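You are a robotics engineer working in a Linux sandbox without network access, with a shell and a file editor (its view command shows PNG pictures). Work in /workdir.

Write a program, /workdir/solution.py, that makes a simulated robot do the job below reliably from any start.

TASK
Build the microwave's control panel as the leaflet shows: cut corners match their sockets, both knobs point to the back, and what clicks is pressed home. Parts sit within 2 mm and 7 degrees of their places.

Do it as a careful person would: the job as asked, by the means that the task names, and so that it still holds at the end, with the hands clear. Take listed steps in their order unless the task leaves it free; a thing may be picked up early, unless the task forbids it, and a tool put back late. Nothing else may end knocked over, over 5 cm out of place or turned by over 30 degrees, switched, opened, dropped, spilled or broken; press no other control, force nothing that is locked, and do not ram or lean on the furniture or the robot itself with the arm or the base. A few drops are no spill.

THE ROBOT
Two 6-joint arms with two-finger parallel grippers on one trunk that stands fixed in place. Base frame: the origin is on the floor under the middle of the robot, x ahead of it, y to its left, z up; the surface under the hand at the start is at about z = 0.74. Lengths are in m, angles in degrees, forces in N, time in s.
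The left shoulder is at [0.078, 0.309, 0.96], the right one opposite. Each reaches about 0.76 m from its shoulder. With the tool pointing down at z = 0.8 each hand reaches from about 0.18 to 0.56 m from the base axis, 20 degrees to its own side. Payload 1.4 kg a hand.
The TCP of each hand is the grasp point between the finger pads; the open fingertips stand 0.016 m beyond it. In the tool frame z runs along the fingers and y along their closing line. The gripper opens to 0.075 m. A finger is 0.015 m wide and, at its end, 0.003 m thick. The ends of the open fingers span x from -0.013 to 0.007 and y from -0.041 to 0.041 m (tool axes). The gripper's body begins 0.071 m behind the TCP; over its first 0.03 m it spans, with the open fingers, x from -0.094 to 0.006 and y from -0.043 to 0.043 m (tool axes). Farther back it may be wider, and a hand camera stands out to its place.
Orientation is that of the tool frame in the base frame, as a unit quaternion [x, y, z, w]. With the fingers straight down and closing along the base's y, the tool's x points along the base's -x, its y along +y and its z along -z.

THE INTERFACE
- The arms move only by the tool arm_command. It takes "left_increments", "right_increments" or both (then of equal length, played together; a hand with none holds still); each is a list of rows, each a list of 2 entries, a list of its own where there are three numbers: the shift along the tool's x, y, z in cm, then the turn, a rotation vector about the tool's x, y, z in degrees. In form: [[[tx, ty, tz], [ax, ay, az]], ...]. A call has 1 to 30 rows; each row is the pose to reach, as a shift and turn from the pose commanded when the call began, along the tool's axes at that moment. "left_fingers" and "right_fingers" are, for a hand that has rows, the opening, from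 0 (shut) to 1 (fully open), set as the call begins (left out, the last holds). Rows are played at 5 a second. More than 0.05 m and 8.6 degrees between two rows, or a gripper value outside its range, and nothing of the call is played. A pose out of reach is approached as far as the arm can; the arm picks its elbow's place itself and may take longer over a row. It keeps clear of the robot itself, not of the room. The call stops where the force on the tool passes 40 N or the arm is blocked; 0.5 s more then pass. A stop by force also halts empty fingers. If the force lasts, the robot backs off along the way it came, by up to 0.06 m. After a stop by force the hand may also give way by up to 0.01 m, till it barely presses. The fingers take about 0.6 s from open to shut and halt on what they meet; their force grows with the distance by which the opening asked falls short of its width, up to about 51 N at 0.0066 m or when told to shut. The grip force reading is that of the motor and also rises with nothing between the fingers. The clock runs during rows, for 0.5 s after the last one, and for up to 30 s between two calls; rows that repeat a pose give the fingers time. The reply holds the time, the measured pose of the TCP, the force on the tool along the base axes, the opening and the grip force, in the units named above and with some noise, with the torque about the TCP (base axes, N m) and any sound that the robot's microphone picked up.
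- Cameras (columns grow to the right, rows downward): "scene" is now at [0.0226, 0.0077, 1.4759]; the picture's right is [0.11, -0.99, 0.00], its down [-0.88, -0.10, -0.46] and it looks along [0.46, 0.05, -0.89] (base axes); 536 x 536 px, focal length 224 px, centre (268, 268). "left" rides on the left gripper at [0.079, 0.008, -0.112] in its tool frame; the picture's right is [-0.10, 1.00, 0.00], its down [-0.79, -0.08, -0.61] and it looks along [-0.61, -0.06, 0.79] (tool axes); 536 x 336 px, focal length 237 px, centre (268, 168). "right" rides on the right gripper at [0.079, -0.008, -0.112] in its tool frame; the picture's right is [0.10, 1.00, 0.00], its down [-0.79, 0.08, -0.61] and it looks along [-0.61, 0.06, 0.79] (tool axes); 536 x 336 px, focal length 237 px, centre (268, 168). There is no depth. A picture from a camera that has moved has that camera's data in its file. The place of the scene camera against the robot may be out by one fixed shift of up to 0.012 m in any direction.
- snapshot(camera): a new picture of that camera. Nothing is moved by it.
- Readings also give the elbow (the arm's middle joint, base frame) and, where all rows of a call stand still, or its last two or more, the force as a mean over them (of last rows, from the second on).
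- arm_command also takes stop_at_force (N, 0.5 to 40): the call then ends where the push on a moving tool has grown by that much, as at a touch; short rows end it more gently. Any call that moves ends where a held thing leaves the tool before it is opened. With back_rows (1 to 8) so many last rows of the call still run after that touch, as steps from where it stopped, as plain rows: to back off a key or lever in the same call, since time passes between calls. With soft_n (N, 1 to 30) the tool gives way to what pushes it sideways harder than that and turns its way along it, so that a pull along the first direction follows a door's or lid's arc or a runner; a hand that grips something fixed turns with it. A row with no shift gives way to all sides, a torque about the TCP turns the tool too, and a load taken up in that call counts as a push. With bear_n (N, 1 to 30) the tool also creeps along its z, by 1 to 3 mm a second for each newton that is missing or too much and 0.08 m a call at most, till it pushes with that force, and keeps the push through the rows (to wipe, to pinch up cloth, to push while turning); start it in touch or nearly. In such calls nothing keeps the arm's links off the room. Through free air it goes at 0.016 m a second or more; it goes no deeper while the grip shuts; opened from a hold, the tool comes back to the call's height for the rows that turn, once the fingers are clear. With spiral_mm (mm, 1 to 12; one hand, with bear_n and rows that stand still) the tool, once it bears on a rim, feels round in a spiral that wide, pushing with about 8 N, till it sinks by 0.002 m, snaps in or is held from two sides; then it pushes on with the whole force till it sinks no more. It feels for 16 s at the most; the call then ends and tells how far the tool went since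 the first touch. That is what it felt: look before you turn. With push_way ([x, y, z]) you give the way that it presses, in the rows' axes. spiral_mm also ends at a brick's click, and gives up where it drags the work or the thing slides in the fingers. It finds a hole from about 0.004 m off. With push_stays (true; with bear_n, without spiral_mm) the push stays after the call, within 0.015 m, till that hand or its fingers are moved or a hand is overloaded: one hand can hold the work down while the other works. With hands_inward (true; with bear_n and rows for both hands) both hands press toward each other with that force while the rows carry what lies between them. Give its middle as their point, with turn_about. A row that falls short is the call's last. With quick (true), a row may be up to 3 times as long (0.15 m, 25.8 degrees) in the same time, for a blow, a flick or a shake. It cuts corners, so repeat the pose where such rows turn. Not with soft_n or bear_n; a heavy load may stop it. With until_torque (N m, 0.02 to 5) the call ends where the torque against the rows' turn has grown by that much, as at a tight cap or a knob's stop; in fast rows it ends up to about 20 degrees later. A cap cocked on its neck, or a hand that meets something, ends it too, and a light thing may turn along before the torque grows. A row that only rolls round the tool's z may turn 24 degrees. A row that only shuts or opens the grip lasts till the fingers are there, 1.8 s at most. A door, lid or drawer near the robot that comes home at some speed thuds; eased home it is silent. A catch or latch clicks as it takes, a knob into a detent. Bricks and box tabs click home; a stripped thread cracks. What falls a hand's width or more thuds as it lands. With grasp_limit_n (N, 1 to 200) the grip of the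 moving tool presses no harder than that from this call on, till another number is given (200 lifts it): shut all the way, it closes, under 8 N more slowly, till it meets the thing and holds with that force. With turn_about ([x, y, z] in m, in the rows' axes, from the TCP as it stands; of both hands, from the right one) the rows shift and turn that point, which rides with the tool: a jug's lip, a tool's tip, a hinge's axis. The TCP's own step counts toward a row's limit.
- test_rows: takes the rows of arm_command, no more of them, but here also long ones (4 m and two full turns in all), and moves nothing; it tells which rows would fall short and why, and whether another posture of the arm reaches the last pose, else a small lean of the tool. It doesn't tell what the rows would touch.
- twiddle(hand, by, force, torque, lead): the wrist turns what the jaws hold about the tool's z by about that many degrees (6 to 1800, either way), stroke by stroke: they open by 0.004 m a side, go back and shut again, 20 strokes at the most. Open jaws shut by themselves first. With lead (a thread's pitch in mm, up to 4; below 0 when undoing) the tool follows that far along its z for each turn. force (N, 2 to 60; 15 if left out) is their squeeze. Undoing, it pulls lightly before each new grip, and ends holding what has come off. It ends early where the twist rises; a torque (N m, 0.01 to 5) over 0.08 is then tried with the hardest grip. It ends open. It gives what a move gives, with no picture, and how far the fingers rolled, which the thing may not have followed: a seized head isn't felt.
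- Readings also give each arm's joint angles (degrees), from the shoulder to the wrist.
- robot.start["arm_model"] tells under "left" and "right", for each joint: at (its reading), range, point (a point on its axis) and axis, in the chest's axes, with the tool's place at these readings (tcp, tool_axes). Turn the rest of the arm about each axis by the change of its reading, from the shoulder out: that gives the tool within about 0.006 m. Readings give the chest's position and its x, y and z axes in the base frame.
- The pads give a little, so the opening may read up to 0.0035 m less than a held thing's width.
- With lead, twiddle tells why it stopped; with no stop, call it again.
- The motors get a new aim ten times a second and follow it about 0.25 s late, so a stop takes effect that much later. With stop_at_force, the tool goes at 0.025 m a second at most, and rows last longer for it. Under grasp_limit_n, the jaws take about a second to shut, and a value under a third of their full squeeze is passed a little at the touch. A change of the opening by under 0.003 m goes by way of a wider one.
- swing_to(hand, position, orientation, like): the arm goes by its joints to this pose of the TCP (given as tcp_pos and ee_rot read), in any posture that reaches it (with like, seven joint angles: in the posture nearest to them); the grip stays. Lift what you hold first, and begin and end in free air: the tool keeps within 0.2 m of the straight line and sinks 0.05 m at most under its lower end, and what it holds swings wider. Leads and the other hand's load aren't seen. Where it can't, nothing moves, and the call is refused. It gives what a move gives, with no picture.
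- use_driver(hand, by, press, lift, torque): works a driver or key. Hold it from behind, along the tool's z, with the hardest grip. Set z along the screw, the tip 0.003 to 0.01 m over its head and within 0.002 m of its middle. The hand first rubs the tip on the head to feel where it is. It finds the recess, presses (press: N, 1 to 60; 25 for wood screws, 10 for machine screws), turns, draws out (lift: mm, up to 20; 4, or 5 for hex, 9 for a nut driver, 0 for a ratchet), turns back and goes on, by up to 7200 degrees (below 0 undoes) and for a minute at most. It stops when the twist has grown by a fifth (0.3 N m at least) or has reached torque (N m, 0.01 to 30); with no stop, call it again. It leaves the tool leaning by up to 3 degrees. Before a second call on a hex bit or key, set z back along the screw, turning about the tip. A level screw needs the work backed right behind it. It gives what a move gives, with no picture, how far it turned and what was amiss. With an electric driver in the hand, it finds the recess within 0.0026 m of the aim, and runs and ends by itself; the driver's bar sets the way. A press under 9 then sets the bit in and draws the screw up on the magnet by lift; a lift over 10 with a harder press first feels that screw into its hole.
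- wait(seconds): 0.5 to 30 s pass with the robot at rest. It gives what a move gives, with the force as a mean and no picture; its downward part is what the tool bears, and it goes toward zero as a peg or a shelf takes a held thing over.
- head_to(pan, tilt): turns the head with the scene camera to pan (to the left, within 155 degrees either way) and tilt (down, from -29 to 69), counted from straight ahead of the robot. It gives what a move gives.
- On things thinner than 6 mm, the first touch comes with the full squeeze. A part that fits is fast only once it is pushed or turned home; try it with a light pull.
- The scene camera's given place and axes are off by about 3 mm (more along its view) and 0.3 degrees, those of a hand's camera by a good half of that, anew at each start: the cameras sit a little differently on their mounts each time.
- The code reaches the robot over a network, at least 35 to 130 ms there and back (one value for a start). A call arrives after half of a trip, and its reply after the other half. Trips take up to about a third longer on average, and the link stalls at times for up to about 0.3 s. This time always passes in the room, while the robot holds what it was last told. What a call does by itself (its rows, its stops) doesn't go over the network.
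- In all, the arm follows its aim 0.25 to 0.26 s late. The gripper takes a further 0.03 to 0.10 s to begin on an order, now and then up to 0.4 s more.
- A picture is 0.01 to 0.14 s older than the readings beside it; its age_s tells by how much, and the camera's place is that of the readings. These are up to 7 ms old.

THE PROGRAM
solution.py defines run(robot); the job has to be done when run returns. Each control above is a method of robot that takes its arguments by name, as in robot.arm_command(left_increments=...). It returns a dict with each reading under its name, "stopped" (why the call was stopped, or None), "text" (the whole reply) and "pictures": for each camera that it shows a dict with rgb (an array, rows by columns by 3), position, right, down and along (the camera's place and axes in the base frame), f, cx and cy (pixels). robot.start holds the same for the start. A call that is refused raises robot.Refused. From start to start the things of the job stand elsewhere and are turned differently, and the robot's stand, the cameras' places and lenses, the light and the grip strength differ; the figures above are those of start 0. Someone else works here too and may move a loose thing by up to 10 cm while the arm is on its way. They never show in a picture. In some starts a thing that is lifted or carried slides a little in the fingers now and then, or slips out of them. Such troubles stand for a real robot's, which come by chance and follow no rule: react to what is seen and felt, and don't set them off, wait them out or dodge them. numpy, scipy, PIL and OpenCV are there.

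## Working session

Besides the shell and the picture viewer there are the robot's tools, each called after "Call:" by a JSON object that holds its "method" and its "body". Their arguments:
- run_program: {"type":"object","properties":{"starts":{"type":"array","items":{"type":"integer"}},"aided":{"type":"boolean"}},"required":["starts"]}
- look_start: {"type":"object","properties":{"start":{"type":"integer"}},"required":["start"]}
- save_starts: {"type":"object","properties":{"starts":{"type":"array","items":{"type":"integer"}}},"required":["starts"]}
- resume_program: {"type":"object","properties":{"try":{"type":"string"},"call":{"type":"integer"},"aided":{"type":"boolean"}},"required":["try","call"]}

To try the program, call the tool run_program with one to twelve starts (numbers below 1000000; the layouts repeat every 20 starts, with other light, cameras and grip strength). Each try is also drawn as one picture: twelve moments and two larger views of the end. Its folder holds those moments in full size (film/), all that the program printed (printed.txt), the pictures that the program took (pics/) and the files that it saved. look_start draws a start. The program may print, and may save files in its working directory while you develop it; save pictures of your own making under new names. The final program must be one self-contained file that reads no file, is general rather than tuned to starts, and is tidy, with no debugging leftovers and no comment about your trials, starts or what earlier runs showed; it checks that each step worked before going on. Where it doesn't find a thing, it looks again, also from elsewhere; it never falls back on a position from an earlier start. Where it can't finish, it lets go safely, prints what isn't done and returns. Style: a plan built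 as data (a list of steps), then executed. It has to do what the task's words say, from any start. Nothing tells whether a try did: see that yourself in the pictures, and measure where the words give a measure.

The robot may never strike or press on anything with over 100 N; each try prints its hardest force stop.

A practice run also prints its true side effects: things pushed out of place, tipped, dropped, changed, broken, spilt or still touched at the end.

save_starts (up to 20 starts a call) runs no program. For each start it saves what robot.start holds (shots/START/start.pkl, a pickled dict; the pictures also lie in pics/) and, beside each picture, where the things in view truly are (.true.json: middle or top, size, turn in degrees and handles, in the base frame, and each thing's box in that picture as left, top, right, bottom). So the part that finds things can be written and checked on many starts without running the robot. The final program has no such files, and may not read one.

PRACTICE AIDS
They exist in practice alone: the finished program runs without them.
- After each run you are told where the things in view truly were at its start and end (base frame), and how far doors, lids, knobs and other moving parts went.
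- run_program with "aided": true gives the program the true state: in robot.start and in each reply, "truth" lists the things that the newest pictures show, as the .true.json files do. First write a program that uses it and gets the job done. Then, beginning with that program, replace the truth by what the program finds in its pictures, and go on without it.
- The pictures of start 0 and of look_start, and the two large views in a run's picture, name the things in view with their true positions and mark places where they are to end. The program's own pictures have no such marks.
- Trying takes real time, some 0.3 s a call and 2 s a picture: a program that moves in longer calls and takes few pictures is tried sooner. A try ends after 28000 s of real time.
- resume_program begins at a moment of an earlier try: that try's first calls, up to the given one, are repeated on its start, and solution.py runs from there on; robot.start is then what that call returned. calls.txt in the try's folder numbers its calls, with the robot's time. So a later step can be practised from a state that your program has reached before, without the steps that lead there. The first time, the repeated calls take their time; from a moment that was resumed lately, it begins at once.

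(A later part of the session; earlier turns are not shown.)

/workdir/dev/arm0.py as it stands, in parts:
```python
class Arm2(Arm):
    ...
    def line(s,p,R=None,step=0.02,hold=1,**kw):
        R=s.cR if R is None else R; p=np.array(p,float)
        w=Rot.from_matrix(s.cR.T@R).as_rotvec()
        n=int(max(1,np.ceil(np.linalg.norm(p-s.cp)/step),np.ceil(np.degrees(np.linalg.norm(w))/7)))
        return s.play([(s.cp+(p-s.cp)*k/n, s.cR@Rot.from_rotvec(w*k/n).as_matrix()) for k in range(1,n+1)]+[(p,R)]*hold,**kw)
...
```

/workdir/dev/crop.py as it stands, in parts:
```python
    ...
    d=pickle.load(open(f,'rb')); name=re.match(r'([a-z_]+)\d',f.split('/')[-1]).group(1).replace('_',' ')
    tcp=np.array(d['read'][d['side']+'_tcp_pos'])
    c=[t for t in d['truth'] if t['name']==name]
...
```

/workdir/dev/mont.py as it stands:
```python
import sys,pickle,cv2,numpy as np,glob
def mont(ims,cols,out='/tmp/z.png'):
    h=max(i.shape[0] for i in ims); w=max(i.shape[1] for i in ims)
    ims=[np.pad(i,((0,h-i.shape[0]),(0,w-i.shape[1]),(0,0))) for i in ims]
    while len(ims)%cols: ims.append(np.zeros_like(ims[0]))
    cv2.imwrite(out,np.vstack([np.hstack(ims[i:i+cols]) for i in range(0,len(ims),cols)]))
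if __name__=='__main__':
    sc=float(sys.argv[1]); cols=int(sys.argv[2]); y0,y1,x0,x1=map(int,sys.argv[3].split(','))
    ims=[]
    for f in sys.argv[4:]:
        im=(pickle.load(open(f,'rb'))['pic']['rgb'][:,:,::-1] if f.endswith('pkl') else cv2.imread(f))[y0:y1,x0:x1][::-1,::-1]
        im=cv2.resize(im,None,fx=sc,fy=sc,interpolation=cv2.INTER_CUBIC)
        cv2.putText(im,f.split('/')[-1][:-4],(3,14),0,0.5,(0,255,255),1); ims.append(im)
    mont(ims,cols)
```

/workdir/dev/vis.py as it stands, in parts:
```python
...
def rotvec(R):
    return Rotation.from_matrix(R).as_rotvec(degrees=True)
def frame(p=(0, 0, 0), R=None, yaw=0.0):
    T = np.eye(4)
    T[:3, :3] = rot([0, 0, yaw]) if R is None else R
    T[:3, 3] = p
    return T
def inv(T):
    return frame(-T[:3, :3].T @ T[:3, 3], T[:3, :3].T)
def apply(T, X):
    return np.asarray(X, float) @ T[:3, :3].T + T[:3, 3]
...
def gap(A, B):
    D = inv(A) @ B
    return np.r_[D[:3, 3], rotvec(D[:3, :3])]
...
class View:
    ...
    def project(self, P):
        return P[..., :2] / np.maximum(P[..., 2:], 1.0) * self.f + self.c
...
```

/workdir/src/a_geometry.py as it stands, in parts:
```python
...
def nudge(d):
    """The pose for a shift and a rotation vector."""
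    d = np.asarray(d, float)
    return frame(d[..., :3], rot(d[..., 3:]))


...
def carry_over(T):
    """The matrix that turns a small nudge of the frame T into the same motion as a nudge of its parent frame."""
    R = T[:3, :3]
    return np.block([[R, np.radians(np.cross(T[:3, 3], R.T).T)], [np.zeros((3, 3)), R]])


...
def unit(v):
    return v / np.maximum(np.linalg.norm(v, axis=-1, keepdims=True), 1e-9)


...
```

```bash
cd /workdir; cat > /tmp/a.py <<'E'
import sys,pickle; sys.path.insert(0,'dev')
from vis import *
from scipy.spatial.transform import Rotation as Rot
ims=[]
for f,side,pl in (('runs/008_start18/t52.pkl','right','x'),('runs/008_start18/g0.pkl','left','x'),('runs/008_start18/g0.pkl','left','y')):
    d=pickle.load(open(f,'rb')); v=View(d['pic']); r=d['read']; op=r[side+'_opening']*500
    T=frame(np.array(r[side+'_tcp_pos'])*1000,Rot.from_quat(r[side+'_ee_rot']).as_matrix())
    print(op,(inv(T)@v.read)[:3,3])
    a=np.arange(-75,75,0.2); zs=np.arange(-90,30,0.2)
    X,Z=np.meshgrid(a,zs); P=np.stack([X*0+6.5,X,Z],-1) if pl=='x' else np.stack([X-50,X*0-op,Z],-1)
    uv=v.project(apply(inv(v.read)@T,P))
    im=cv2.remap(v.rgb,uv[...,0].astype('f4'),uv[...,1].astype('f4'),cv2.INTER_CUBIC)
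    im=(255*(im.clip(0,255)/255)**0.6).astype('u1')[:,:,::-1].copy()
    for x in range(-70,71,10):
        cv2.line(im,(int((x+75)*5),0),(int((x+75)*5),im.shape[0]),(0,255,255) if x==0 else (0,160,0),1); cv2.putText(im,str(x if pl=='x' else x-50),(int((x+75)*5),12),0,.4,(0,0,255))
    for z in range(-80,31,10):
        cv2.line(im,(0,int((z+90)*5)),(im.shape[1],int((z+90)*5)),(0,255,255) if z==0 else (0,160,0),1); cv2.putText(im,str(z),(0,int((z+90)*5)),0,.4,(0,0,255))
    ims.append(im)
cv2.imwrite('/tmp/z.png',np.hstack(ims))
E
python3 /tmp/a.py
```

```text
19.15 [  79.5365326    -7.31717283 -113.33926488]
37.55 [  80.22142874    7.41318565 -112.13981028]
37.55 [  80.22142874    7.41318565 -112.13981028]
```

View /tmp/z.png

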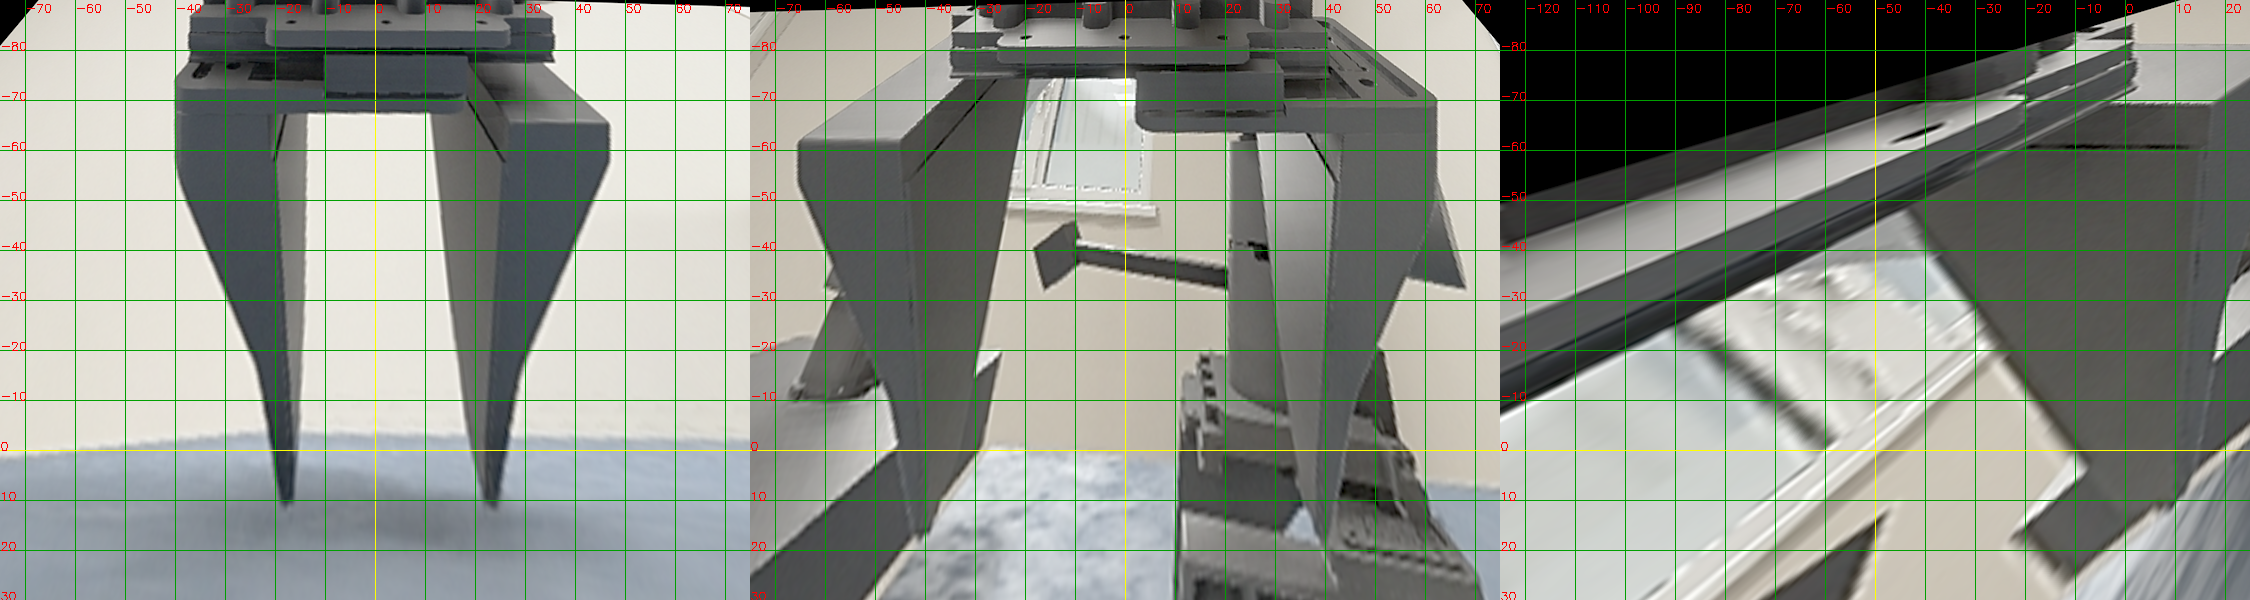

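```bash
cd /workdir; cat > /tmp/a.py <<'E'
import sys,pickle; sys.path.insert(0,'dev')
from vis import *; from mont import mont
from scipy.spatial.transform import Rotation as Rot
np.set_printoptions(precision=2,suppress=True,linewidth=200)
ims=[];M={'left':[],'right':[]};A={'left':[],'right':[]}
for s in range(20):
    st=pickle.load(open(f'shots/{s}/start.pkl','rb'))
    for side in M:
        v=View(st['pictures'][side]); T=frame(np.array(st[side+'_tcp_pos'])*1000,Rot.from_quat(st[side+'_ee_rot']).as_matrix())
        m=inv(T)@v.read; M[side].append(np.r_[m[:3,3],rotvec(m[:3,:3]),v.f,st[side+'_opening']*1000]); A[side].append(v.rgb)
for side in M:
    print(side,np.mean(M[side],0),np.std(M[side],0))
    a=np.array(A[side]); g=np.log(a.mean(3)+10)
    ims.append(cv2.resize(a.mean(0).astype('u1')[::-1,::-1,::-1],None,fx=2,fy=2,interpolation=cv2.INTER_CUBIC))
mont(ims,2)
E
python3 /tmp/a.py
```

```text
left [  78.83    7.69 -111.63  -28.44  -31.35   91.76  236.8    75.04] [0.53 0.53 0.22 0.08 0.07 0.07 0.   0.12]
right [  78.89   -7.58 -112.55  -30.56  -27.73   81.08  236.8    75.1 ] [0.74 0.59 0.16 0.09 0.06 0.05 0.   0.14]
```

View /tmp/z.png

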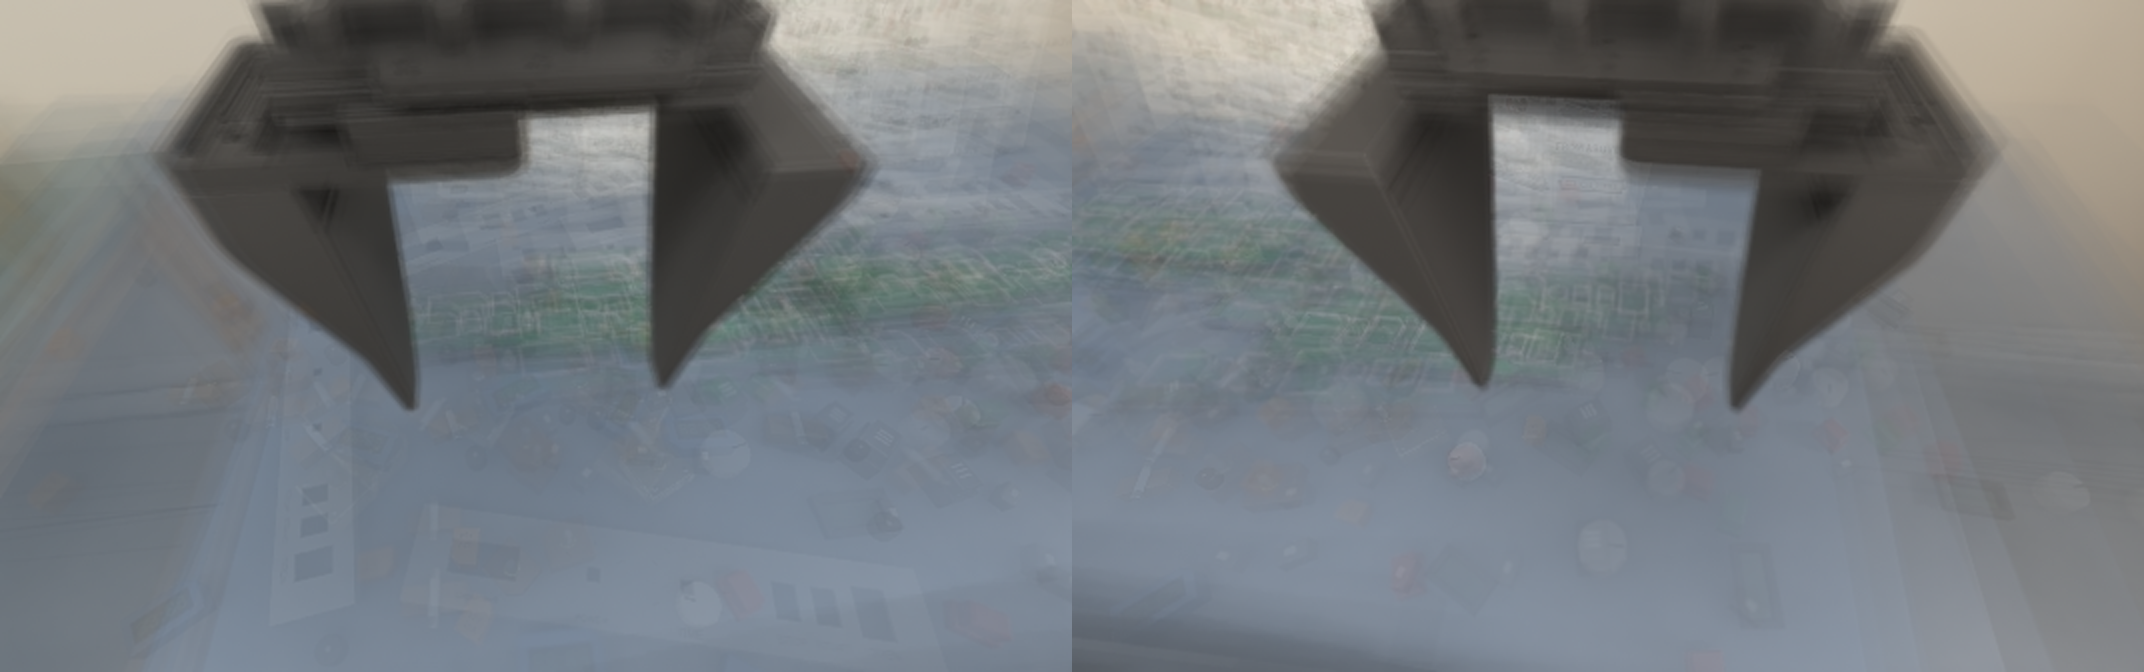

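```bash
cd /workdir; cat > /tmp/a.py <<'E'
import sys,pickle,glob; sys.path.insert(0,'dev')
from vis import *; from mont import mont
from scipy.spatial.transform import Rotation as Rot
np.set_printoptions(precision=2,suppress=True,linewidth=200)
for run,s in (('007_start18',18),('007_start7',7),('006_start2',2)):
    st=pickle.load(open(f'shots/{s}/start.pkl','rb')); M={'left':[],'right':[]}
    def mm(pic,r,side):
        v=View(pic); T=frame(np.array(r[side+'_tcp_pos'])*1000,Rot.from_quat(r[side+'_ee_rot']).as_matrix()); m=inv(T)@v.read; return np.r_[m[:3,3],rotvec(m[:3,:3])]
    for f in sorted(glob.glob(f'runs/{run}/*.pkl')):
        d=pickle.load(open(f,'rb')); M[d['side']].append(mm(d['pic'],d['read'],d['side']))
    for side in M:
        a=np.array(M[side]); print(run,side,'start',mm(st['pictures'][side],st,side),'med',np.median(a,0),'mad',1.48*np.median(np.abs(a-np.median(a,0)),0))
print(st['left_ee_rot'],st['left_tcp_pos'],{k:v for k,v in st['pictures']['left'].items() if k!='rgb'})
E
python3 /tmp/a.py
```

```text
007_start18 left start [  78.92    8.61 -111.75  -28.35  -31.37   91.7 ] med [  79.49    8.43 -111.55  -28.37  -31.34   91.71] mad [0.41 0.2  0.23 0.05 0.07 0.06]
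007_start18 right start [  79.92   -7.36 -112.65  -30.41  -27.67   81.08] med [  79.8    -7.07 -112.83  -30.48  -27.67   81.04] mad [0.31 0.41 0.26 0.06 0.06 0.06]
007_start7 left start [  79.38    8.33 -111.63  -28.46  -31.36   91.87] med [  79.53    8.19 -111.8   -28.43  -31.44   91.78] mad [0.35 0.3  0.16 0.06 0.07 0.05]
007_start7 right start [  79.9    -7.52 -112.55  -30.62  -27.78   81.19] med [  79.58   -7.46 -112.71  -30.53  -27.8    81.13] mad [0.16 0.34 0.22 0.04 0.05 0.05]
006_start2 left start [  78.46    7.35 -111.53  -28.51  -31.35   91.69] med [  78.76    7.62 -111.52  -28.49  -31.34   91.77] mad [0.3  0.5  0.27 0.07 0.06 0.04]
006_start2 right start [  77.95   -6.76 -112.78  -30.54  -27.73   81.13] med [  78.3    -7.5  -112.41  -30.63  -27.7    81.08] mad [0.26 0.74 0.19 0.04 0.06 0.08]
[0.002, 1.0, 0.003, 0.003] [0.2824, 0.1807, 1.0051] {'position': array([0.2 , 0.19, 1.12]), 'right': array([0.1 , 0.99, 0.01]), 'down': array([ 0.78, -0.08,  0.62]), 'along': array([ 0.61, -0.06, -0.79]), 'f': 236.8, 'cx': 268.0, 'cy': 168.0, 'age_s': 0.04}
```

```bash
cd /workdir; cat >> /tmp/a.py <<'E'
np.set_printoptions(precision=5)
print(st['pictures']['left']['position'],st['pictures']['left']['right'])
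np.set_printoptions(precision=2)
for f in sorted(glob.glob(f'runs/008_start18/*.pkl'))+sorted(glob.glob(f'runs/007_start7/*.pkl'))[:14]:
    d=pickle.load(open(f,'rb')); print(f[-12:],d['side'],mm(d['pic'],d['read'],d['side']),d['read'][d['side']+'_ee_rot'],d['read'][d['side']+'_tcp_pos'],d['pic']['position']*1000)
E
python3 /tmp/a.py | tail -26
```

```text
[0.2033 0.1877 1.1162] [0.1    0.9949 0.0072]
art18/g0.pkl left [  80.22    7.41 -112.14  -28.56  -31.45   91.65] [0.661, 0.672, -0.238, 0.234] [0.3416, 0.1024, 0.9579] [347.7 235.4 994.5]
art18/g1.pkl left [  80.16    7.51 -112.22  -28.55  -31.47   91.66] [0.661, 0.672, -0.238, 0.234] [0.3414, 0.1024, 0.9578] [347.6 235.4 994.5]
art18/g2.pkl left [  80.07    7.4  -112.26  -28.52  -31.38   91.73] [0.661, 0.672, -0.239, 0.234] [0.3413, 0.1023, 0.9578] [347.5 235.3 994.4]
art18/g3.pkl left [  80.07    7.4  -112.26  -28.52  -31.4    91.74] [0.661, 0.672, -0.239, 0.234] [0.3412, 0.1023, 0.9578] [347.4 235.3 994.4]
art18/g4.pkl left [  80.32    7.6  -111.95  -28.52  -31.4    91.74] [0.661, 0.672, -0.239, 0.234] [0.341, 0.1023, 0.9582] [347.4 235.3 994.4]
art18/t0.pkl right [  80.2    -7.33 -112.52  -30.51  -27.73   81.11] [0.12, 0.993, -0.007, -0.002] [0.3696, -0.3992, 0.75] [ 290.6 -385.7  862.8]
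rt18/t15.pkl right [  79.73   -7.67 -112.36  -30.45  -27.76   81.05] [0.123, 0.984, -0.019, 0.127] [0.4266, -0.3996, 0.7529] [ 322.4 -380.4  841.3]
rt18/t30.pkl right [  79.85   -8.08 -113.06  -30.58  -27.67   80.99] [0.12, 0.958, -0.034, 0.259] [0.4591, -0.4162, 0.763] [ 335.1 -392.7  820.4]
rt18/t45.pkl right [  79.36   -7.7  -113.32  -30.49  -27.65   81.01] [0.12, 0.916, -0.048, 0.38] [0.5174, -0.4328, 0.764] [ 383.7 -405.4  787.9]
rt18/t52.pkl right [  79.54   -7.32 -113.34  -30.54  -27.66   81.  ] [0.109, 0.863, -0.057, 0.489] [0.5808, -0.444, 0.7665] [ 445.1 -417.3  756.6]
rt18/t60.pkl right [  79.23   -7.1  -113.22  -30.5   -27.73   81.02] [0.11, 0.861, -0.064, 0.492] [0.5802, -0.4417, 0.7661] [ 445.1 -413.8  755.3]
rt7/c000.pkl right [  79.64   -7.8  -113.05  -30.59  -27.78   81.1 ] [-0.14, 0.954, 0.04, 0.263] [0.4519, 0.0496, 0.8167] [333.2   5.6 872.9]
rt7/c001.pkl right [  79.31   -7.54 -112.86  -30.49  -27.73   81.16] [-0.055, 0.97, 0.015, 0.235] [0.4628, -0.0059, 0.8369] [342.3 -27.5 900.9]
rt7/c002.pkl right [  79.63   -7.04 -112.54  -30.55  -27.82   81.1 ] [-0.378, 0.912, 0.057, 0.149] [0.4743, 0.0099, 0.8374] [400.2 -73.  919.2]
rt7/c003.pkl right [  79.78   -7.23 -113.02  -30.56  -27.77   81.07] [-0.086, 0.995, 0.006, 0.041] [0.4772, -0.0705, 0.8442] [391.  -93.4 950.2]
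rt7/c004.pkl right [  79.5    -7.16 -112.62  -30.54  -27.8    81.2 ] [-0.377, 0.923, 0.029, 0.077] [0.4557, 0.0195, 0.8527] [391.2 -53.1 950.8]
rt7/c005.pkl right [  79.85   -7.19 -112.59  -30.62  -27.8    81.06] [-0.351, 0.924, 0.054, 0.138] [0.4491, -0.1217, 0.8249] [ 372.3 -199.9  909.1]
rt7/c006.pkl right [  79.67   -6.45 -112.82  -30.47  -27.86   81.16] [-0.267, 0.934, 0.067, 0.227] [0.3844, -0.1335, 0.8572] [ 283.9 -204.1  920.7]
rt7/c007.pkl right [  79.64   -7.17 -113.06  -30.48  -27.82   81.17] [-0.141, 0.979, 0.025, 0.148] [0.3993, -0.1092, 0.876] [ 296.4 -147.7  960.3]
rt7/c008.pkl right [  79.2    -6.89 -112.76  -30.46  -27.77   81.1 ] [-0.302, 0.927, 0.068, 0.213] [0.4738, 0.0132, 0.823] [380.4 -63.1 890. ]
rt7/c009.pkl right [  79.31   -7.91 -112.51  -30.53  -27.8    81.15] [0.23, 0.964, -0.03, 0.132] [0.4195, 0.0131, 0.8884] [320.7  53.9 975.5]
rt7/c010.pkl right [  79.57   -7.25 -112.38  -30.51  -27.8    81.07] [-0.293, 0.954, 0.017, 0.063] [0.4357, -0.1091, 0.8735] [ 362.1 -167.2  974.6]
rt7/c011.pkl right [  79.52   -8.08 -112.55  -30.61  -27.79   81.14] [0.313, 0.921, -0.073, 0.219] [0.4677, -0.0099, 0.8202] [366.2  57.6 885. ]
rt7/c012.pkl right [  79.33   -6.59 -112.81  -30.55  -27.81   81.21] [-0.324, 0.945, 0.011, 0.043] [0.4804, -0.1187, 0.8316] [ 413.7 -177.9  937. ]
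rt7/c013.pkl right [  79.58   -7.6  -112.61  -30.52  -27.77   81.09] [-0.047, 0.998, 0.006, 0.033] [0.4499, -0.0419, 0.8661] [364.2 -58.6 973.1]
```

```bash
cd /workdir; sed -n 1,59p dev/ba.py | cut -c1-260
```

```text
import sys,pickle,glob,time; sys.path.insert(0,'/workdir/dev')
from pmodel import *; from mont import mont
np.set_printoptions(precision=2,suppress=True,linewidth=200)
data=pickle.load(open('/tmp/init.pkl','rb'))
FS=finger_shape(75,3)
p=dict(P0); keys=[k for k in p if k not in('ch','bias','yd','yr','ys','yt','yb','y1','y2','yp')]
O={}
for d in data:
    d['v']=View(pickle.load(open(d['f'],'rb'))['pic']); d['ids']=[]
    for n,T in d['objs']:
        if n in d['names']:
            k=(d['s'],n,tuple(T[:3,3].round())); O.setdefault(k,dict(T=T,T0=T,i=len(O))); d['ids'].append(k)
names=sorted({k[1] for k in O}); nk=len(keys); n=nk+3*len(O)
uses={}
for nm in names:
    X=part(nm,p).X; uses[nm]=[]
    for k in keys:
        q=dict(p); q[k]+=1e-4; Y=part(nm,q).X
        if Y.shape!=X.shape or np.abs(Y-X).max()>1e-9: uses[nm].append(k)
for it in range(8):
    SH={nm:part(nm,p) for nm in names}; dX={}
    for nm in names:
        dX[nm]=[]
        for k in uses[nm]:
            q=dict(p); q[k]+=1e-7; dX[nm].append((part(nm,q).X-SH[nm].X)/1e-7)
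        dX[nm]=np.array(dX[nm]).reshape(-1,*SH[nm].X.shape)
    A=np.zeros((n,n)); b=np.zeros(n)
    for i,k in enumerate(keys): A[i,i]+=4 if it>1 else 1e6; b[i]+=1*(P0[k]-p[k])
    for k,o in O.items():
        g=gap(o['T'],o['T0'])[[0,1,5]]; w=0.01 if k[1]=='board' else 60; j=nk+3*o['i']
        A[j:j+3,j:j+3]+=np.eye(3)*w; b[j:j+3]+=w*g
    rs=[]
    for d in data:
        v=d['v']; C=d['C']; JJ=[];JS=[];AT=[];PW=[]; reach=4 if it<2 else 2.5
        for k in d['ids']:
            o=O[k]; T=inv(C)@(o['T']+(np.eye(4)[:,[2]]@np.eye(4)[[3]]*(p['CH']-16) if k[1]=='board' else 0)); S=SH[k[1]]
            E=Edges(v,S,T,[(FS,d['hid'])])
            if not len(E.idx): continue
            at,m=peaks(v,E,reach,k[1]=='board'); pw=np.minimum(m/40,1)**2*np.where(E.pa!=E.pb,1,0 if k[1]=='board' else 0.5)[:,None]
            P=apply(T,S.X[E.idx]); g=E.J[:,:3]@T[:3,:3].T
            JJ.append(np.c_[g,np.radians(np.cross(P,g))]); Js=np.zeros((len(P),n))
            Js[:,[keys.index(u) for u in uses[k[1]]]]=np.einsum('knj,nj->nk',dX[k[1]][:,E.idx],E.J[:,:3])
            if k[1]=='board': Js[:,keys.index('CH')]+=E.J[:,2]
            Js[:,nk+3*o['i']:nk+3*o['i']+3]=E.J[:,[0,1,5]]; JS.append(Js); AT.append(at); PW.append(pw)
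        J=np.vstack(JJ);Js=np.vstack(JS);at=np.vstack(AT)
        dd,H,w=settle(J,at,np.vstack(PW),np.eye(6)*1e-2,np.zeros(6),np.geomspace(reach/2,0.7 if it>2 else 1.1,6))
        d['C']=C@inv(nudge(dd)); W=w.sum(1); r=(w*at).sum(1)/np.maximum(W,1e-9)-J@dd; d['q']=W.mean(); d['H']=H
        rs.append((np.sqrt((W*r*r).sum()/W.sum()),W.mean()))
        if W.mean()<0.36: continue
        Hp=J.T@(J*W[:,None]); Cc=Js.T@(J*W[:,None])
        A+=Js.T@(Js*W[:,None])-Cc@np.linalg.solve(Hp,Cc.T); b+=Js.T@(W*r)-Cc@np.linalg.solve(Hp,J.T@(W*r))
    x=np.linalg.solve(A,b)*(1.0 if it<7 else 0)
    for k,e in zip(keys,x): p[k]+=e
    for o in O.values(): e=x[nk+3*o['i']:][:3]; o['T']=o['T']@nudge([e[0],e[1],0,0,0,e[2]])
    print(it,np.mean(rs,0),(np.array(rs)[:,1]<0.36).sum(),flush=True)
print({k:round(float(p[k]),2) for k in keys})
print(np.std([gap(o['T'],o['T0'])[[0,1,5]] for k,o in O.items() if k[1]!='board'],0),[(k[0],gap(np.eye(4),o['T'])) for k,o in O.items() if k[1]=='board'])
for d in data: del d['v']
pickle.dump((p,O,data),open('/workdir/dev/ba.pkl','wb'))
```

```bash
cd /workdir; cat > src/b_shapes.py <<'E'
# ---------------------------------------------------------------- shapes

PAINT = dict(table=(105, 122, 148), board=(35, 125, 55), cream=(205, 195, 175), steel=(140, 138, 130),
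             black=(50, 50, 52), white=(215, 212, 205), red=(205, 40, 40), green=(35, 140, 50), pane=(65, 95, 65),
             orange=(205, 120, 35), brown=(115, 70, 45), wood=(160, 110, 70), blue=(45, 95, 175),
             zinc=(150, 143, 115), brass=(150, 125, 50), fascia=(185, 185, 185))
PAINTS = list(PAINT)
RGB = np.array(list(PAINT.values()), float)


def rect(width, depth, cut=0.0, at=(0, 0)):
    x, y = width / 2, depth / 2
    corner = [(x, y - cut), (x - cut, y)] if cut else [(x, y)]
    return np.array([(-x, -y), (x, -y), *corner, (-x, y)]) + at


def span(x0, x1, y0, y1):
    return rect(abs(x1 - x0), abs(y1 - y0), at=((x0 + x1) / 2, (y0 + y1) / 2))


def disc(diameter, at=(0, 0), corners=16):
    angle = np.arange(corners) * 2 * np.pi / corners
    return diameter / 2 * np.c_[np.cos(angle), np.sin(angle)] + at


def grown(outline, by):
    after = unit(np.roll(outline, -1, 0) - outline)[:, ::-1] * [1, -1]
    before = np.roll(after, 1, 0)
    return outline + by * (before + after) / (1 + (before * after).sum(1))[:, None]


def prism(outline, z0, z1, paint, top=None, T=np.eye(4)):
    """A convex solid: its lower corners, its upper corners and its paint."""
    top = outline if top is None else top
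    return apply(T, np.c_[outline, np.full(len(top), z0)]), apply(T, np.c_[top, np.full(len(top), z1)]), paint


def decal(outline, z, paint):
    return prism(outline, z - 0.2, z + 0.05, paint)


def ring(inner, outer, z0, z1, paint):
    return [prism(np.array([outer[i - 1], outer[i], inner[i], inner[i - 1]]), z0, z1, paint) for i in range(len(inner))]


class Shape:
    """Convex solids, with their faces for casting rays and points along their edges for fitting."""

    def __init__(self, solids, step=1.5):
        normals, offsets, paints, self.first, points = [], [], [], [], []
        for low, high, paint in solids:
            n = len(low)
            sides = unit(np.cross(np.roll(low, -1, 0) - low, high - low))
            top = unit(np.cross(high, np.roll(high, -1, 0)).sum(0))
            self.first.append(len(normals))
            normals += [*sides, top, -top]
            offsets += [*(sides * low).sum(1), top @ high[0], -top @ low[0]]
            paints += [PAINTS.index(paint)] * (n + 2)
            for i in range(n if step else 0):
                j = (i + 1) % n
                for a, b, other, rounded in ((low[i], low[j], -top, 0), (high[i], high[j], top, 0), (low[j], high[j], sides[j], n > 12)):
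                    count = int(np.linalg.norm(b - a) / step + 0.61)
                    points += [np.r_[a + (b - a) * (k + 0.5) / count, unit(b - a), sides[i], other, rounded] for k in range(count)]
        self.solids, self.normals, self.offsets, self.paints = solids, np.array(normals), np.array(offsets), np.array(paints)
        self.points, self.tangents, self.face_a, self.face_b, rounded = np.hsplit(np.reshape(points, (-1, 13)), [3, 6, 9, 12])
        self.rounded = rounded[:, 0] > 0
        self.corners = np.vstack([np.vstack(solid[:2]) for solid in solids])

    def cast(self, T, rays):
        """Depth and face at which a camera's rays meet the shape, posed at T before it (inf and -1 for a miss)."""
        slope = (self.normals @ T[:3, :3].T).astype('f4') @ rays.T.astype('f4')
        slope[slope == 0] = 1e-9
        meet = (self.offsets - self.normals @ inv(T)[:3, 3]).astype('f4')[:, None] / slope
        enter = np.where(slope < 0, meet, np.float32(-1e9))
        near = np.maximum.reduceat(enter, self.first)
        far = np.minimum.reduceat(np.where(slope > 0, meet, np.float32(1e9)), self.first)
        depth = np.where((near < far) & (near > 0), near, np.inf).min(0)
        return depth, np.where(np.isfinite(depth), (enter == depth).argmax(0), -1)


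E
cat > src/e_fitting.py <<'E'
# ---------------------------------------------------------------- fitting shapes to pictures


def sample(image, uv):
    uv = uv.astype('f4')
    return cv2.remap(image, uv[..., 0], uv[..., 1], cv2.INTER_LINEAR, borderMode=cv2.BORDER_REPLICATE)


def tone(rgb):
    """Brightness, warmth and greenness, all as logarithms."""
    r, g, b = np.moveaxis(np.log(rgb + 8.0), -1, 0)
    return np.stack([(r + g + b) / 3, r - b, g - (r + b) / 2], -1).astype('f4')


def knowledge(*sigmas):
    return np.diag(np.array(sigmas, float) ** -2)


class View:
    """A picture with the world pose of its camera and the shapes (in the camera's frame) that always block it."""

    def __init__(self, picture, pose, blockers=()):
        self.rgb = np.asarray(picture['rgb'])[:, :, :3].astype('f4')
        self.focus, self.centre = picture['f'], np.array([picture['cx'], picture['cy']]) - 0.5
        self.size = np.array(self.rgb.shape[1::-1])
        self.tone = tone(self.rgb)
        self.pose, self.blockers = pose, list(blockers)

    def project(self, P):
        return P[..., :2] / np.maximum(P[..., 2:], 1.0) * self.focus + self.centre

    def pixel(self, X):
        return self.project(apply(inv(self.pose), X))

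    def rays(self, uv):
        return np.concatenate([(uv - self.centre) / self.focus, np.ones_like(uv[..., :1])], -1)

    def ground(self, uv, height):
        """Where the rays through these pixels come down to that height."""
        rays = self.rays(np.asarray(uv, float)) @ self.pose[:3, :3].T
        return self.pose[:3, 3] + rays * (height - self.pose[2, 3]) / np.minimum(rays[..., 2:], -1e-3)

    def inside(self, uv, margin=3):
        return ((uv > margin) & (uv < self.size - 1 - margin)).all(-1)

    def cover(self, shapes, margin=0):
        """The pixels of shapes that are posed in the camera's frame."""
        mask = np.zeros(self.rgb.shape[:2], 'u1')
        for shape, T in shapes:
            for low, high, _ in shape.solids:
                P = apply(T, np.vstack([low, high]))
                if P[:, 2].max() > 10:
                    uv = self.project(np.c_[P[:, :2], np.maximum(P[:, 2], 10)])
                    cv2.fillConvexPoly(mask, cv2.convexHull(np.round(uv * 8).astype('i4')), 1, shift=3)
        return cv2.dilate(mask, np.ones((2 * margin + 1,) * 2, 'u1')) > 0


class Edges:
    """The edge points that a view shows of a shape at T before the camera, and how they move with a nudge of T."""

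    def __init__(self, view, shape, T, blockers=()):
        eye = inv(T)[:3, 3] - shape.points
        a, b = (eye * shape.face_a).sum(1) > 0, (eye * shape.face_b).sum(1) > 0
        P = apply(T, shape.points)
        uv = view.project(P)
        normal = unit(view.project(P + shape.tangents @ T[:3, :3].T) - uv)[:, ::-1] * [1, -1]
        index = np.flatnonzero(np.where(shape.rounded, a != b, a | b) & (P[:, 2] > 20) & view.inside(uv))
        self.total = max(1, np.where(shape.rounded, a != b, a | b).sum())
        index = index[shape.cast(T, view.rays(uv[index]))[0] > P[index, 2] - 0.4]
        for other, pose in blockers:
            near = view.project(apply(pose, other.corners))
            suspect = index[((uv[index] > near.min(0) - 3) & (uv[index] < near.max(0) + 3)).all(1)]
            for side in (-2, 2) if len(suspect) else ():
                depth = other.cast(pose, view.rays(uv[suspect] + side * normal[suspect]))[0]
                index = np.setdiff1d(index, suspect[depth < P[suspect, 2] - 1])
        faces = np.array([shape.cast(T, view.rays(uv[index] + side * normal[index]))[1] for side in (-0.8, 0.8)])
        paints = np.where(faces < 0, 0, shape.paints[faces])
        creased = (paints[0] > 0) & ((shape.normals[faces[0]] * shape.normals[faces[1]]).sum(1) < 0.8)
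        keep = (paints[0] != paints[1]) | creased
        self.index, self.paints = index[keep], paints[:, keep]
        self.P, self.uv, self.normal = P[self.index], uv[self.index], normal[self.index]
        self.painted = self.paints[0] != self.paints[1]
        slope = np.c_[self.normal, -(self.normal * self.P[:, :2]).sum(1) / self.P[:, 2]] * view.focus / self.P[:, 2:] @ T[:3, :3]
        self.J = np.c_[slope, np.radians(np.cross(shape.points[self.index], slope))]

    def steps(self, view, reach, by_paint):
        """For each point, the four strongest colour steps across the edge: their distances in pixels and their weights."""
        along = np.arange(-reach - 1, reach + 1.01, 0.5)
        line = self.uv[:, None] + along[:, None] * self.normal[:, None]
        sideways = (self.normal[:, ::-1] * [1, -1])[:, None]
        profile = sum(sample(view.rgb, line + k * sideways) for k in (-1, 0, 1)) / 3
        change = profile[:, 3:] + profile[:, 2:-1] - profile[:, 1:-2] - profile[:, :-3]
        if by_paint:
            strength = np.maximum((change * unit(RGB[self.paints[1]] - RGB[self.paints[0]])[:, None]).sum(2), 0)
        else:
            strength = np.linalg.norm(change, axis=2)
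        before, peak, after = strength[:, :-2], strength[:, 1:-1], strength[:, 2:]
        at = along[2:-3] + 0.25 + 0.25 * (before - after) / np.minimum(before + after - 2 * peak, -1e-6)
        peak = np.where((peak > before) & (peak >= after), peak, 0)
        best = np.argsort(-peak, 1)[:, :4]
        weight = np.minimum(np.take_along_axis(peak, best, 1) / 40, 1) ** 2 * np.where(self.painted, 1, 0.5)[:, None]
        return np.take_along_axis(at, best, 1).clip(-reach - 1, reach + 1), weight


@dataclass
class Fit:
    pose: np.ndarray
    information: np.ndarray
    support: float
    count: int


def fit_edges(view, shape, T, prior, blockers=(), reaches=(4, 2.5), expected=None, by_paint=False):
    """Moves the shape, posed at T before the camera, onto the picture's edges, held to the expected pose by the prior."""
    expected = T if expected is None else expected
    for reach in reaches:
        edges = Edges(view, shape, T, view.blockers + list(blockers))
        if len(edges.uv) < 8:
            return Fit(T, np.zeros((6, 6)), 0.0, 0)
        at, weight = edges.steps(view, reach, by_paint)
        pull, move = prior @ gap(T, expected), np.zeros(6)
        for sigma in np.geomspace(reach / 2, 0.7, 6):
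            share = weight * np.exp(-0.5 * ((at - (edges.J @ move)[:, None]) / sigma) ** 2)
            share /= share.sum(1, keepdims=True) + 0.15
            information = edges.J.T @ (edges.J * share.sum(1, keepdims=True)) / (2 * sigma ** 2)
            move = np.linalg.solve(information + prior, edges.J.T @ (share * at).sum(1) / (2 * sigma ** 2) + pull)
        T = T @ nudge(move)
    counted = edges.painted if edges.painted.any() else slice(None)
    return Fit(T, information, share.sum(1)[counted].mean(), len(edges.uv))


def search_edges(view, shape, T, spread, rng, blockers=()):
    """A cross-entropy search for the pose, within that covariance of T, at which the paints change where they should."""
    edges = Edges(view, shape, T, view.blockers + list(blockers))
    chosen = rng.permutation(np.flatnonzero(edges.painted))[:300]
    if len(chosen) < 20:
        return T
    scale = np.array([0.6, 1.2, 1.2], 'f4')
    points, normal = shape.points[edges.index[chosen]], edges.normal[chosen]
    way = unit((tone(RGB)[edges.paints[1, chosen]] - tone(RGB)[edges.paints[0, chosen]]) * scale) * scale
    mean, prior = np.zeros(6), np.linalg.inv(spread)
    for blur in (5, 4, 3, 2.5, 2, 1.5, 1, 1):
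        soft = cv2.GaussianBlur(view.tone, (0, 0), blur * 0.7)
        moves = rng.multivariate_normal(mean, spread, 800)
        uv = view.project(apply(T @ nudge(moves), points))
        step = ((sample(soft, uv + blur * normal) - sample(soft, uv - blur * normal)) * way).sum(2)
        best = moves[np.argsort(0.004 * (moves @ prior * moves).sum(1) - np.tanh(step / 0.35).mean(1))[:40]]
        mean, spread = best.mean(0), np.cov(best.T) * 1.4 + 1e-6 * np.eye(6)
    return T @ nudge(mean)


E
cat > dev/fing.py <<'E'
import sys,pickle,glob; sys.path.insert(0,'/workdir/dev')
exec(''.join(open(f'/workdir/src/{n}.py').read() for n in ('a_geometry','b_shapes','e_fitting')))
from mont import mont
np.set_printoptions(precision=2,suppress=True,linewidth=200)
P0=dict(zt=16.,xa0=-1.,xb0=6.5,g0=0.,t0=2.5,xa1=-24.,xb1=6.5,g1=1.,t1=6.5,xa2=-55.,xb2=8.,g2=2.,t2=22.)
def fingers(p,op,step=1.5):
    S=[]
    for s in(-1,1):
        sec=lambda i:span(p[f'xa{i}'],p[f'xb{i}'],s*(op/2+p[f'g{i}']),s*(op/2+p[f't{i}']))
        S+=[prism(sec(1),-14,p['zt'],'black',sec(0)),prism(sec(2),-52,-14,'black',sec(1))]
    return Shape(S,step)
def tcp(r,side): return frame(np.array(r[side+'_tcp_pos'])*1000,Rotation.from_quat(r[side+'_ee_rot']).as_matrix())
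def cam(pic): return frame(np.array(pic['position'])*1000,Rotation.from_matrix(np.array([pic['right'],pic['down'],pic['along']]).T).as_matrix())
if __name__=='__main__':
  D=[];M={}
  for s in range(20):
    st=pickle.load(open(f'/workdir/shots/{s}/start.pkl','rb'))
    for side in('left','right'):
        m=inv(tcp(st,side))@cam(st['pictures'][side]); M[s,side]=[inv(m),inv(m)]
        D.append((View(st['pictures'][side],m),(s,side),st[side+'_opening']*1000))
  for f in ('t0','t15','t30'):
    d=pickle.load(open(f'/workdir/runs/008_start18/{f}.pkl','rb')); D.append((View(d['pic'],None),(18,'right'),d['read']['right_opening']*1000))
  p=dict(P0); keys=list(p)
  body=Shape([prism(span(-100,30,-90,90),-110,-47,'black')],0)
  for it in range(9):
    A=np.eye(len(keys))*.05; b=A@np.array([P0[k]-p[k] for k in keys]); out=[]
    for v,k,op in D:
        S=fingers(p,op); T,T0=M[k]; W=carry_over(T0); prior=W.T@knowledge(1.5,1.5,2.5,.2,.2,.2)@W
        bl=[(body,T)]
        if it==0 and op>70: T=search_edges(v,S,T,np.linalg.inv(prior),np.random.default_rng(0),bl)
        F=fit_edges(v,S,T,prior,bl,(6,4,3) if it<4 else (3,),T0,True); T=F.pose
        if op>70: M[k][0]=T
        E=Edges(v,S,T,bl); at,w=E.steps(v,5 if it<4 else 2.5,True); w=w*np.exp(-.5*(at/(2.5 if it<4 else 1))**2)*E.painted[:,None]; w/=w.sum(1,keepdims=True)+.15
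        Ww=w.sum(1); r=(w*at).sum(1)/np.maximum(Ww,1e-9)
        Js=np.array([((fingers({**p,kk:p[kk]+1e-6},op).points-S.points)[E.index]*E.J[:,:3]).sum(1)/1e-6 for kk in keys]).T
        Hp=E.J.T@(E.J*Ww[:,None])+prior; C=Js.T@(E.J*Ww[:,None])
        A+=Js.T@(Js*Ww[:,None])-C@np.linalg.solve(Hp,C.T); b+=Js.T@(Ww*r)-C@np.linalg.solve(Hp,E.J.T@(Ww*r)+prior@gap(T,T0))
        out.append(np.r_[gap(inv(T0),inv(T)),F.support,np.sqrt((Ww*r*r).sum()/Ww.sum())])
    x=np.linalg.solve(A,b)
    for k,e in zip(keys,x): p[k]+=e
    out=np.array(out); print(it,out[:40].mean(0),out[:40].std(0))
  print({k:round(float(v),2) for k,v in p.items()}); print(out[[36,37,40,41,42]])
  pickle.dump((p,M),open('/workdir/dev/fing.pkl','wb'))
  ims=[]
  for v,k,op in [D[i] for i in (36,37,4,41)]:
    E=Edges(v,fingers(p,op),M[k][0],[(body,M[k][0])]); im=cv2.resize(v.rgb.astype('u1')[:,:,::-1],None,fx=2,fy=2,interpolation=cv2.INTER_CUBIC)
    for u in ((E.uv+.5)*2).astype(int): im[u[1],u[0]]=(0,255,255)
    ims.append(im[260:][::-1,::-1])
  mont(ims,2)
E
time python3 dev/fing.py
```

```text
0 [ 0.09  0.11 -0.46  0.14  0.01  0.02  0.65  1.07] [1.   1.19 2.19 0.04 0.06 0.07 0.03 0.1 ]
1 [ 0.1   0.24 -1.19 -0.01  0.01  0.01  0.81  0.48] [1.02 0.92 2.35 0.04 0.06 0.08 0.04 0.16]
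2 [ 0.1   0.02 -0.65 -0.01  0.01  0.01  0.83  0.41] [1.02 0.91 2.36 0.04 0.06 0.08 0.04 0.2 ]
3 [ 0.1  -0.02 -0.49 -0.01  0.01  0.01  0.83  0.39] [1.03 0.91 2.36 0.04 0.06 0.07 0.04 0.18]
4 [ 0.1  -0.01 -0.51 -0.01  0.01  0.01  0.83  0.25] [1.03 0.91 2.36 0.04 0.06 0.07 0.04 0.06]
5 [ 0.1   0.06 -0.53 -0.    0.01  0.01  0.83  0.24] [1.03 0.9  2.34 0.04 0.05 0.06 0.04 0.06]
6 [ 0.1   0.05 -0.51 -0.    0.01  0.01  0.83  0.24] [1.03 0.9  2.34 0.04 0.05 0.06 0.04 0.06]
7 [ 0.1   0.05 -0.5  -0.    0.01  0.01  0.83  0.24] [1.03 0.9  2.35 0.04 0.05 0.06 0.04 0.07]
8 [ 0.1   0.04 -0.48 -0.    0.01  0.01  0.83  0.24] [1.03 0.9  2.35 0.04 0.05 0.06 0.04 0.07]
{'zt': 14.9, 'xa0': -4.97, 'xb0': 5.33, 'g0': -0.01, 't0': 2.81, 'xa1': -22.41, 'xb1': 6.28, 'g1': -1.95, 't1': 7.33, 'xa2': -55.0, 'xb2': 9.67, 'g2': 1.71, 't2': 23.47}
[[-0.27  1.41  1.82 -0.06  0.01  0.03  0.82  0.24]
 [-2.32 -0.54  2.65  0.02 -0.1   0.09  0.86  0.21]
 [-2.34 -0.4   2.66  0.03 -0.08  0.03  0.84  0.23]
 [-2.33 -0.58  3.65  0.03 -0.07  0.07  0.83  0.26]
 [-2.35 -0.61  3.18  0.03 -0.09  0.04  0.83  0.27]]
real	1m39.730s
user	1m39.186s
sys	0m0.540s
```

View /tmp/z.png

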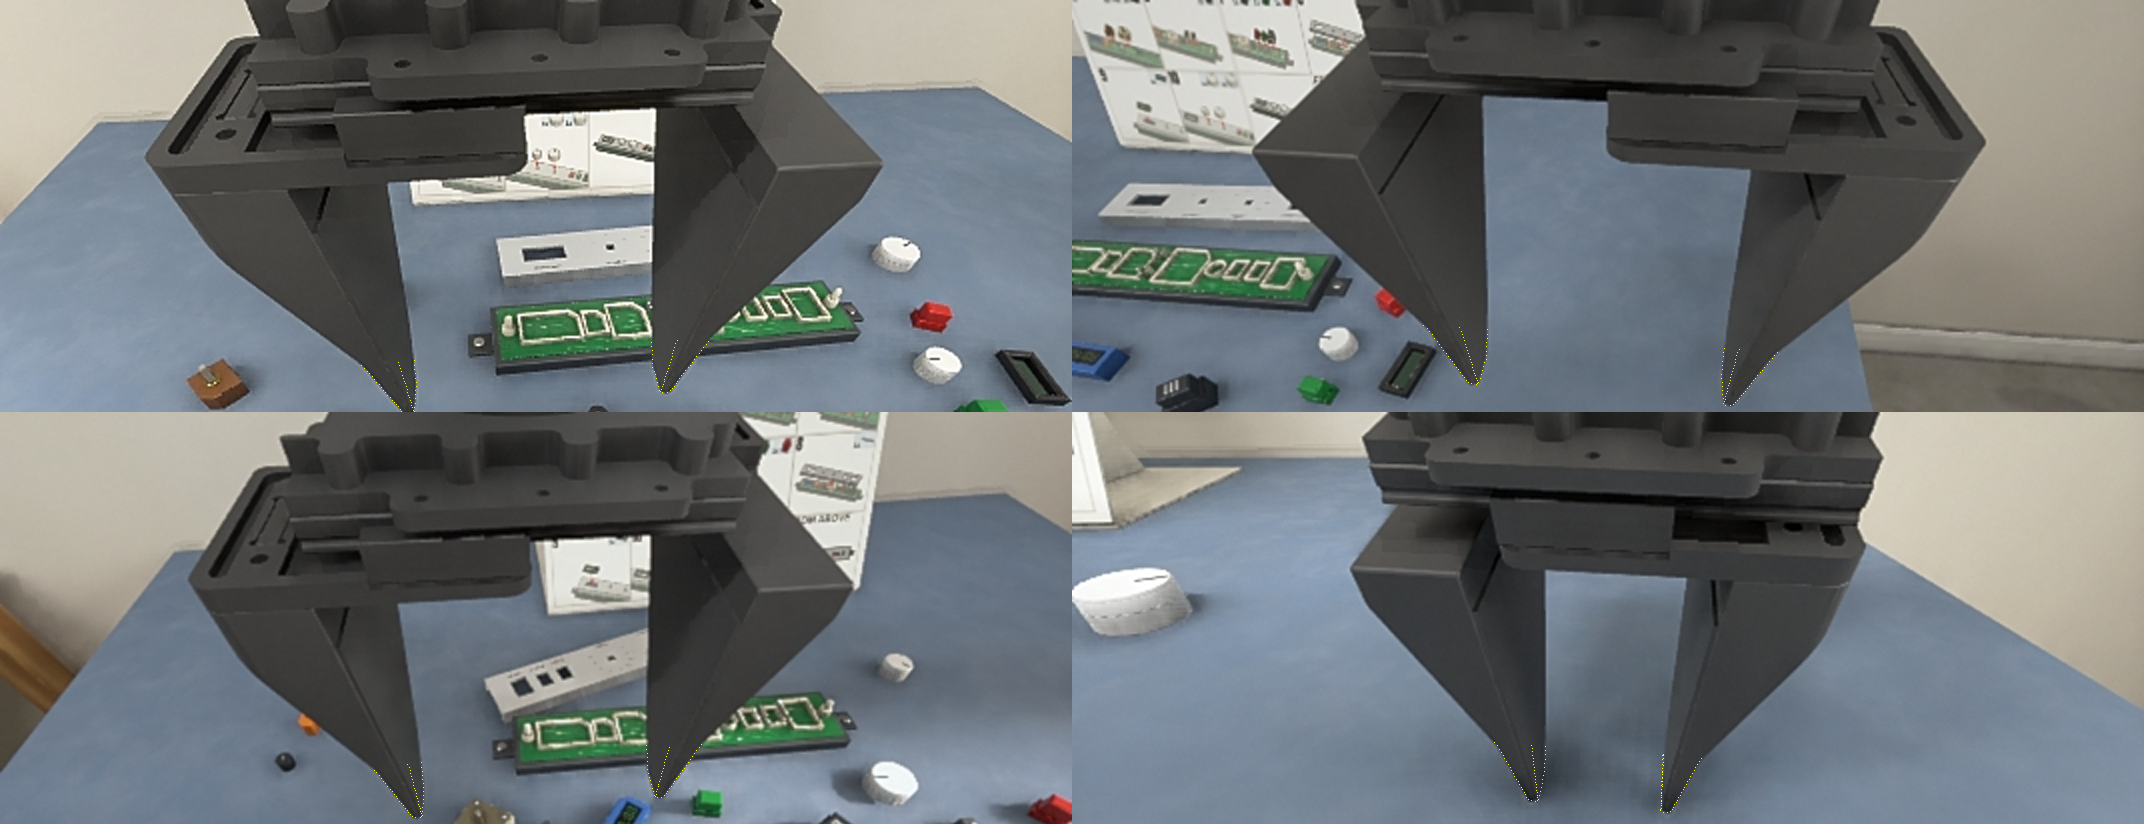

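```bash
cd /workdir; sed -i 's/body=Shape(\[prism(span(-100,30,-90,90),-110,-47,.black.)\],0)/body=Shape([prism(span(-100,9,-90,90),-110,-58,"black")],0)/; s/^P0=.*/P0=dict(zt=15.,xa0=-4.,xb0=5.5,g0=0.,t0=2.8,xa1=-24.,xb1=6.3,g1=0.,t1=7.3,xa2=-58.,xb2=9.,g2=0.,t2=23.)/; s/range(9)/range(5)/; s/it<4/it<2/g; s/if it==0 and op>70/if 0/; s/  p=dict(P0); keys/  M=pickle.load(open("\/workdir\/dev\/fing.pkl","rb"))[1]; p=dict(P0); keys/' dev/fing.py; time python3 dev/fing.py
```

```text
0 [ 0.11 -1.18 -1.99 -0.54  0.01  0.01  0.7   0.91] [1.01 0.89 2.4  0.08 0.07 0.1  0.03 0.08]
1 [ 0.1  -0.03 -0.83 -0.05  0.01  0.01  0.81  0.44] [1.03 0.95 2.36 0.06 0.06 0.11 0.02 0.12]
2 [ 0.1   0.   -0.6  -0.01  0.01  0.01  0.81  0.26] [1.02 0.94 2.34 0.06 0.06 0.11 0.02 0.04]
3 [ 0.11  0.05 -0.58 -0.01  0.01  0.01  0.81  0.25] [1.02 0.95 2.34 0.06 0.07 0.12 0.02 0.04]
4 [ 0.1   0.06 -0.6  -0.01  0.01  0.01  0.81  0.25] [1.02 0.95 2.34 0.06 0.07 0.12 0.02 0.04]
{'zt': 11.12, 'xa0': -3.94, 'xb0': 7.5, 'g0': -1.07, 't0': 1.71, 'xa1': -24.64, 'xb1': 7.32, 'g1': -0.66, 't1': 6.38, 'xa2': -64.5, 'xb2': 7.01, 'g2': 3.84, 't2': 22.57}
[[-0.42  1.42  1.46 -0.08 -0.02  0.03  0.82  0.25]
 [-2.34 -0.67  2.57 -0.03 -0.    0.21  0.83  0.23]
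 [-2.37 -1.08  5.78 -0.04  0.04  0.15  0.82  0.27]
 [-2.33 -1.17  6.9  -0.    0.03  0.16  0.81  0.32]
 [-2.38 -1.21  6.35 -0.01  0.04  0.12  0.81  0.31]]
real	0m59.494s
user	0m59.230s
sys	0m0.308s
```

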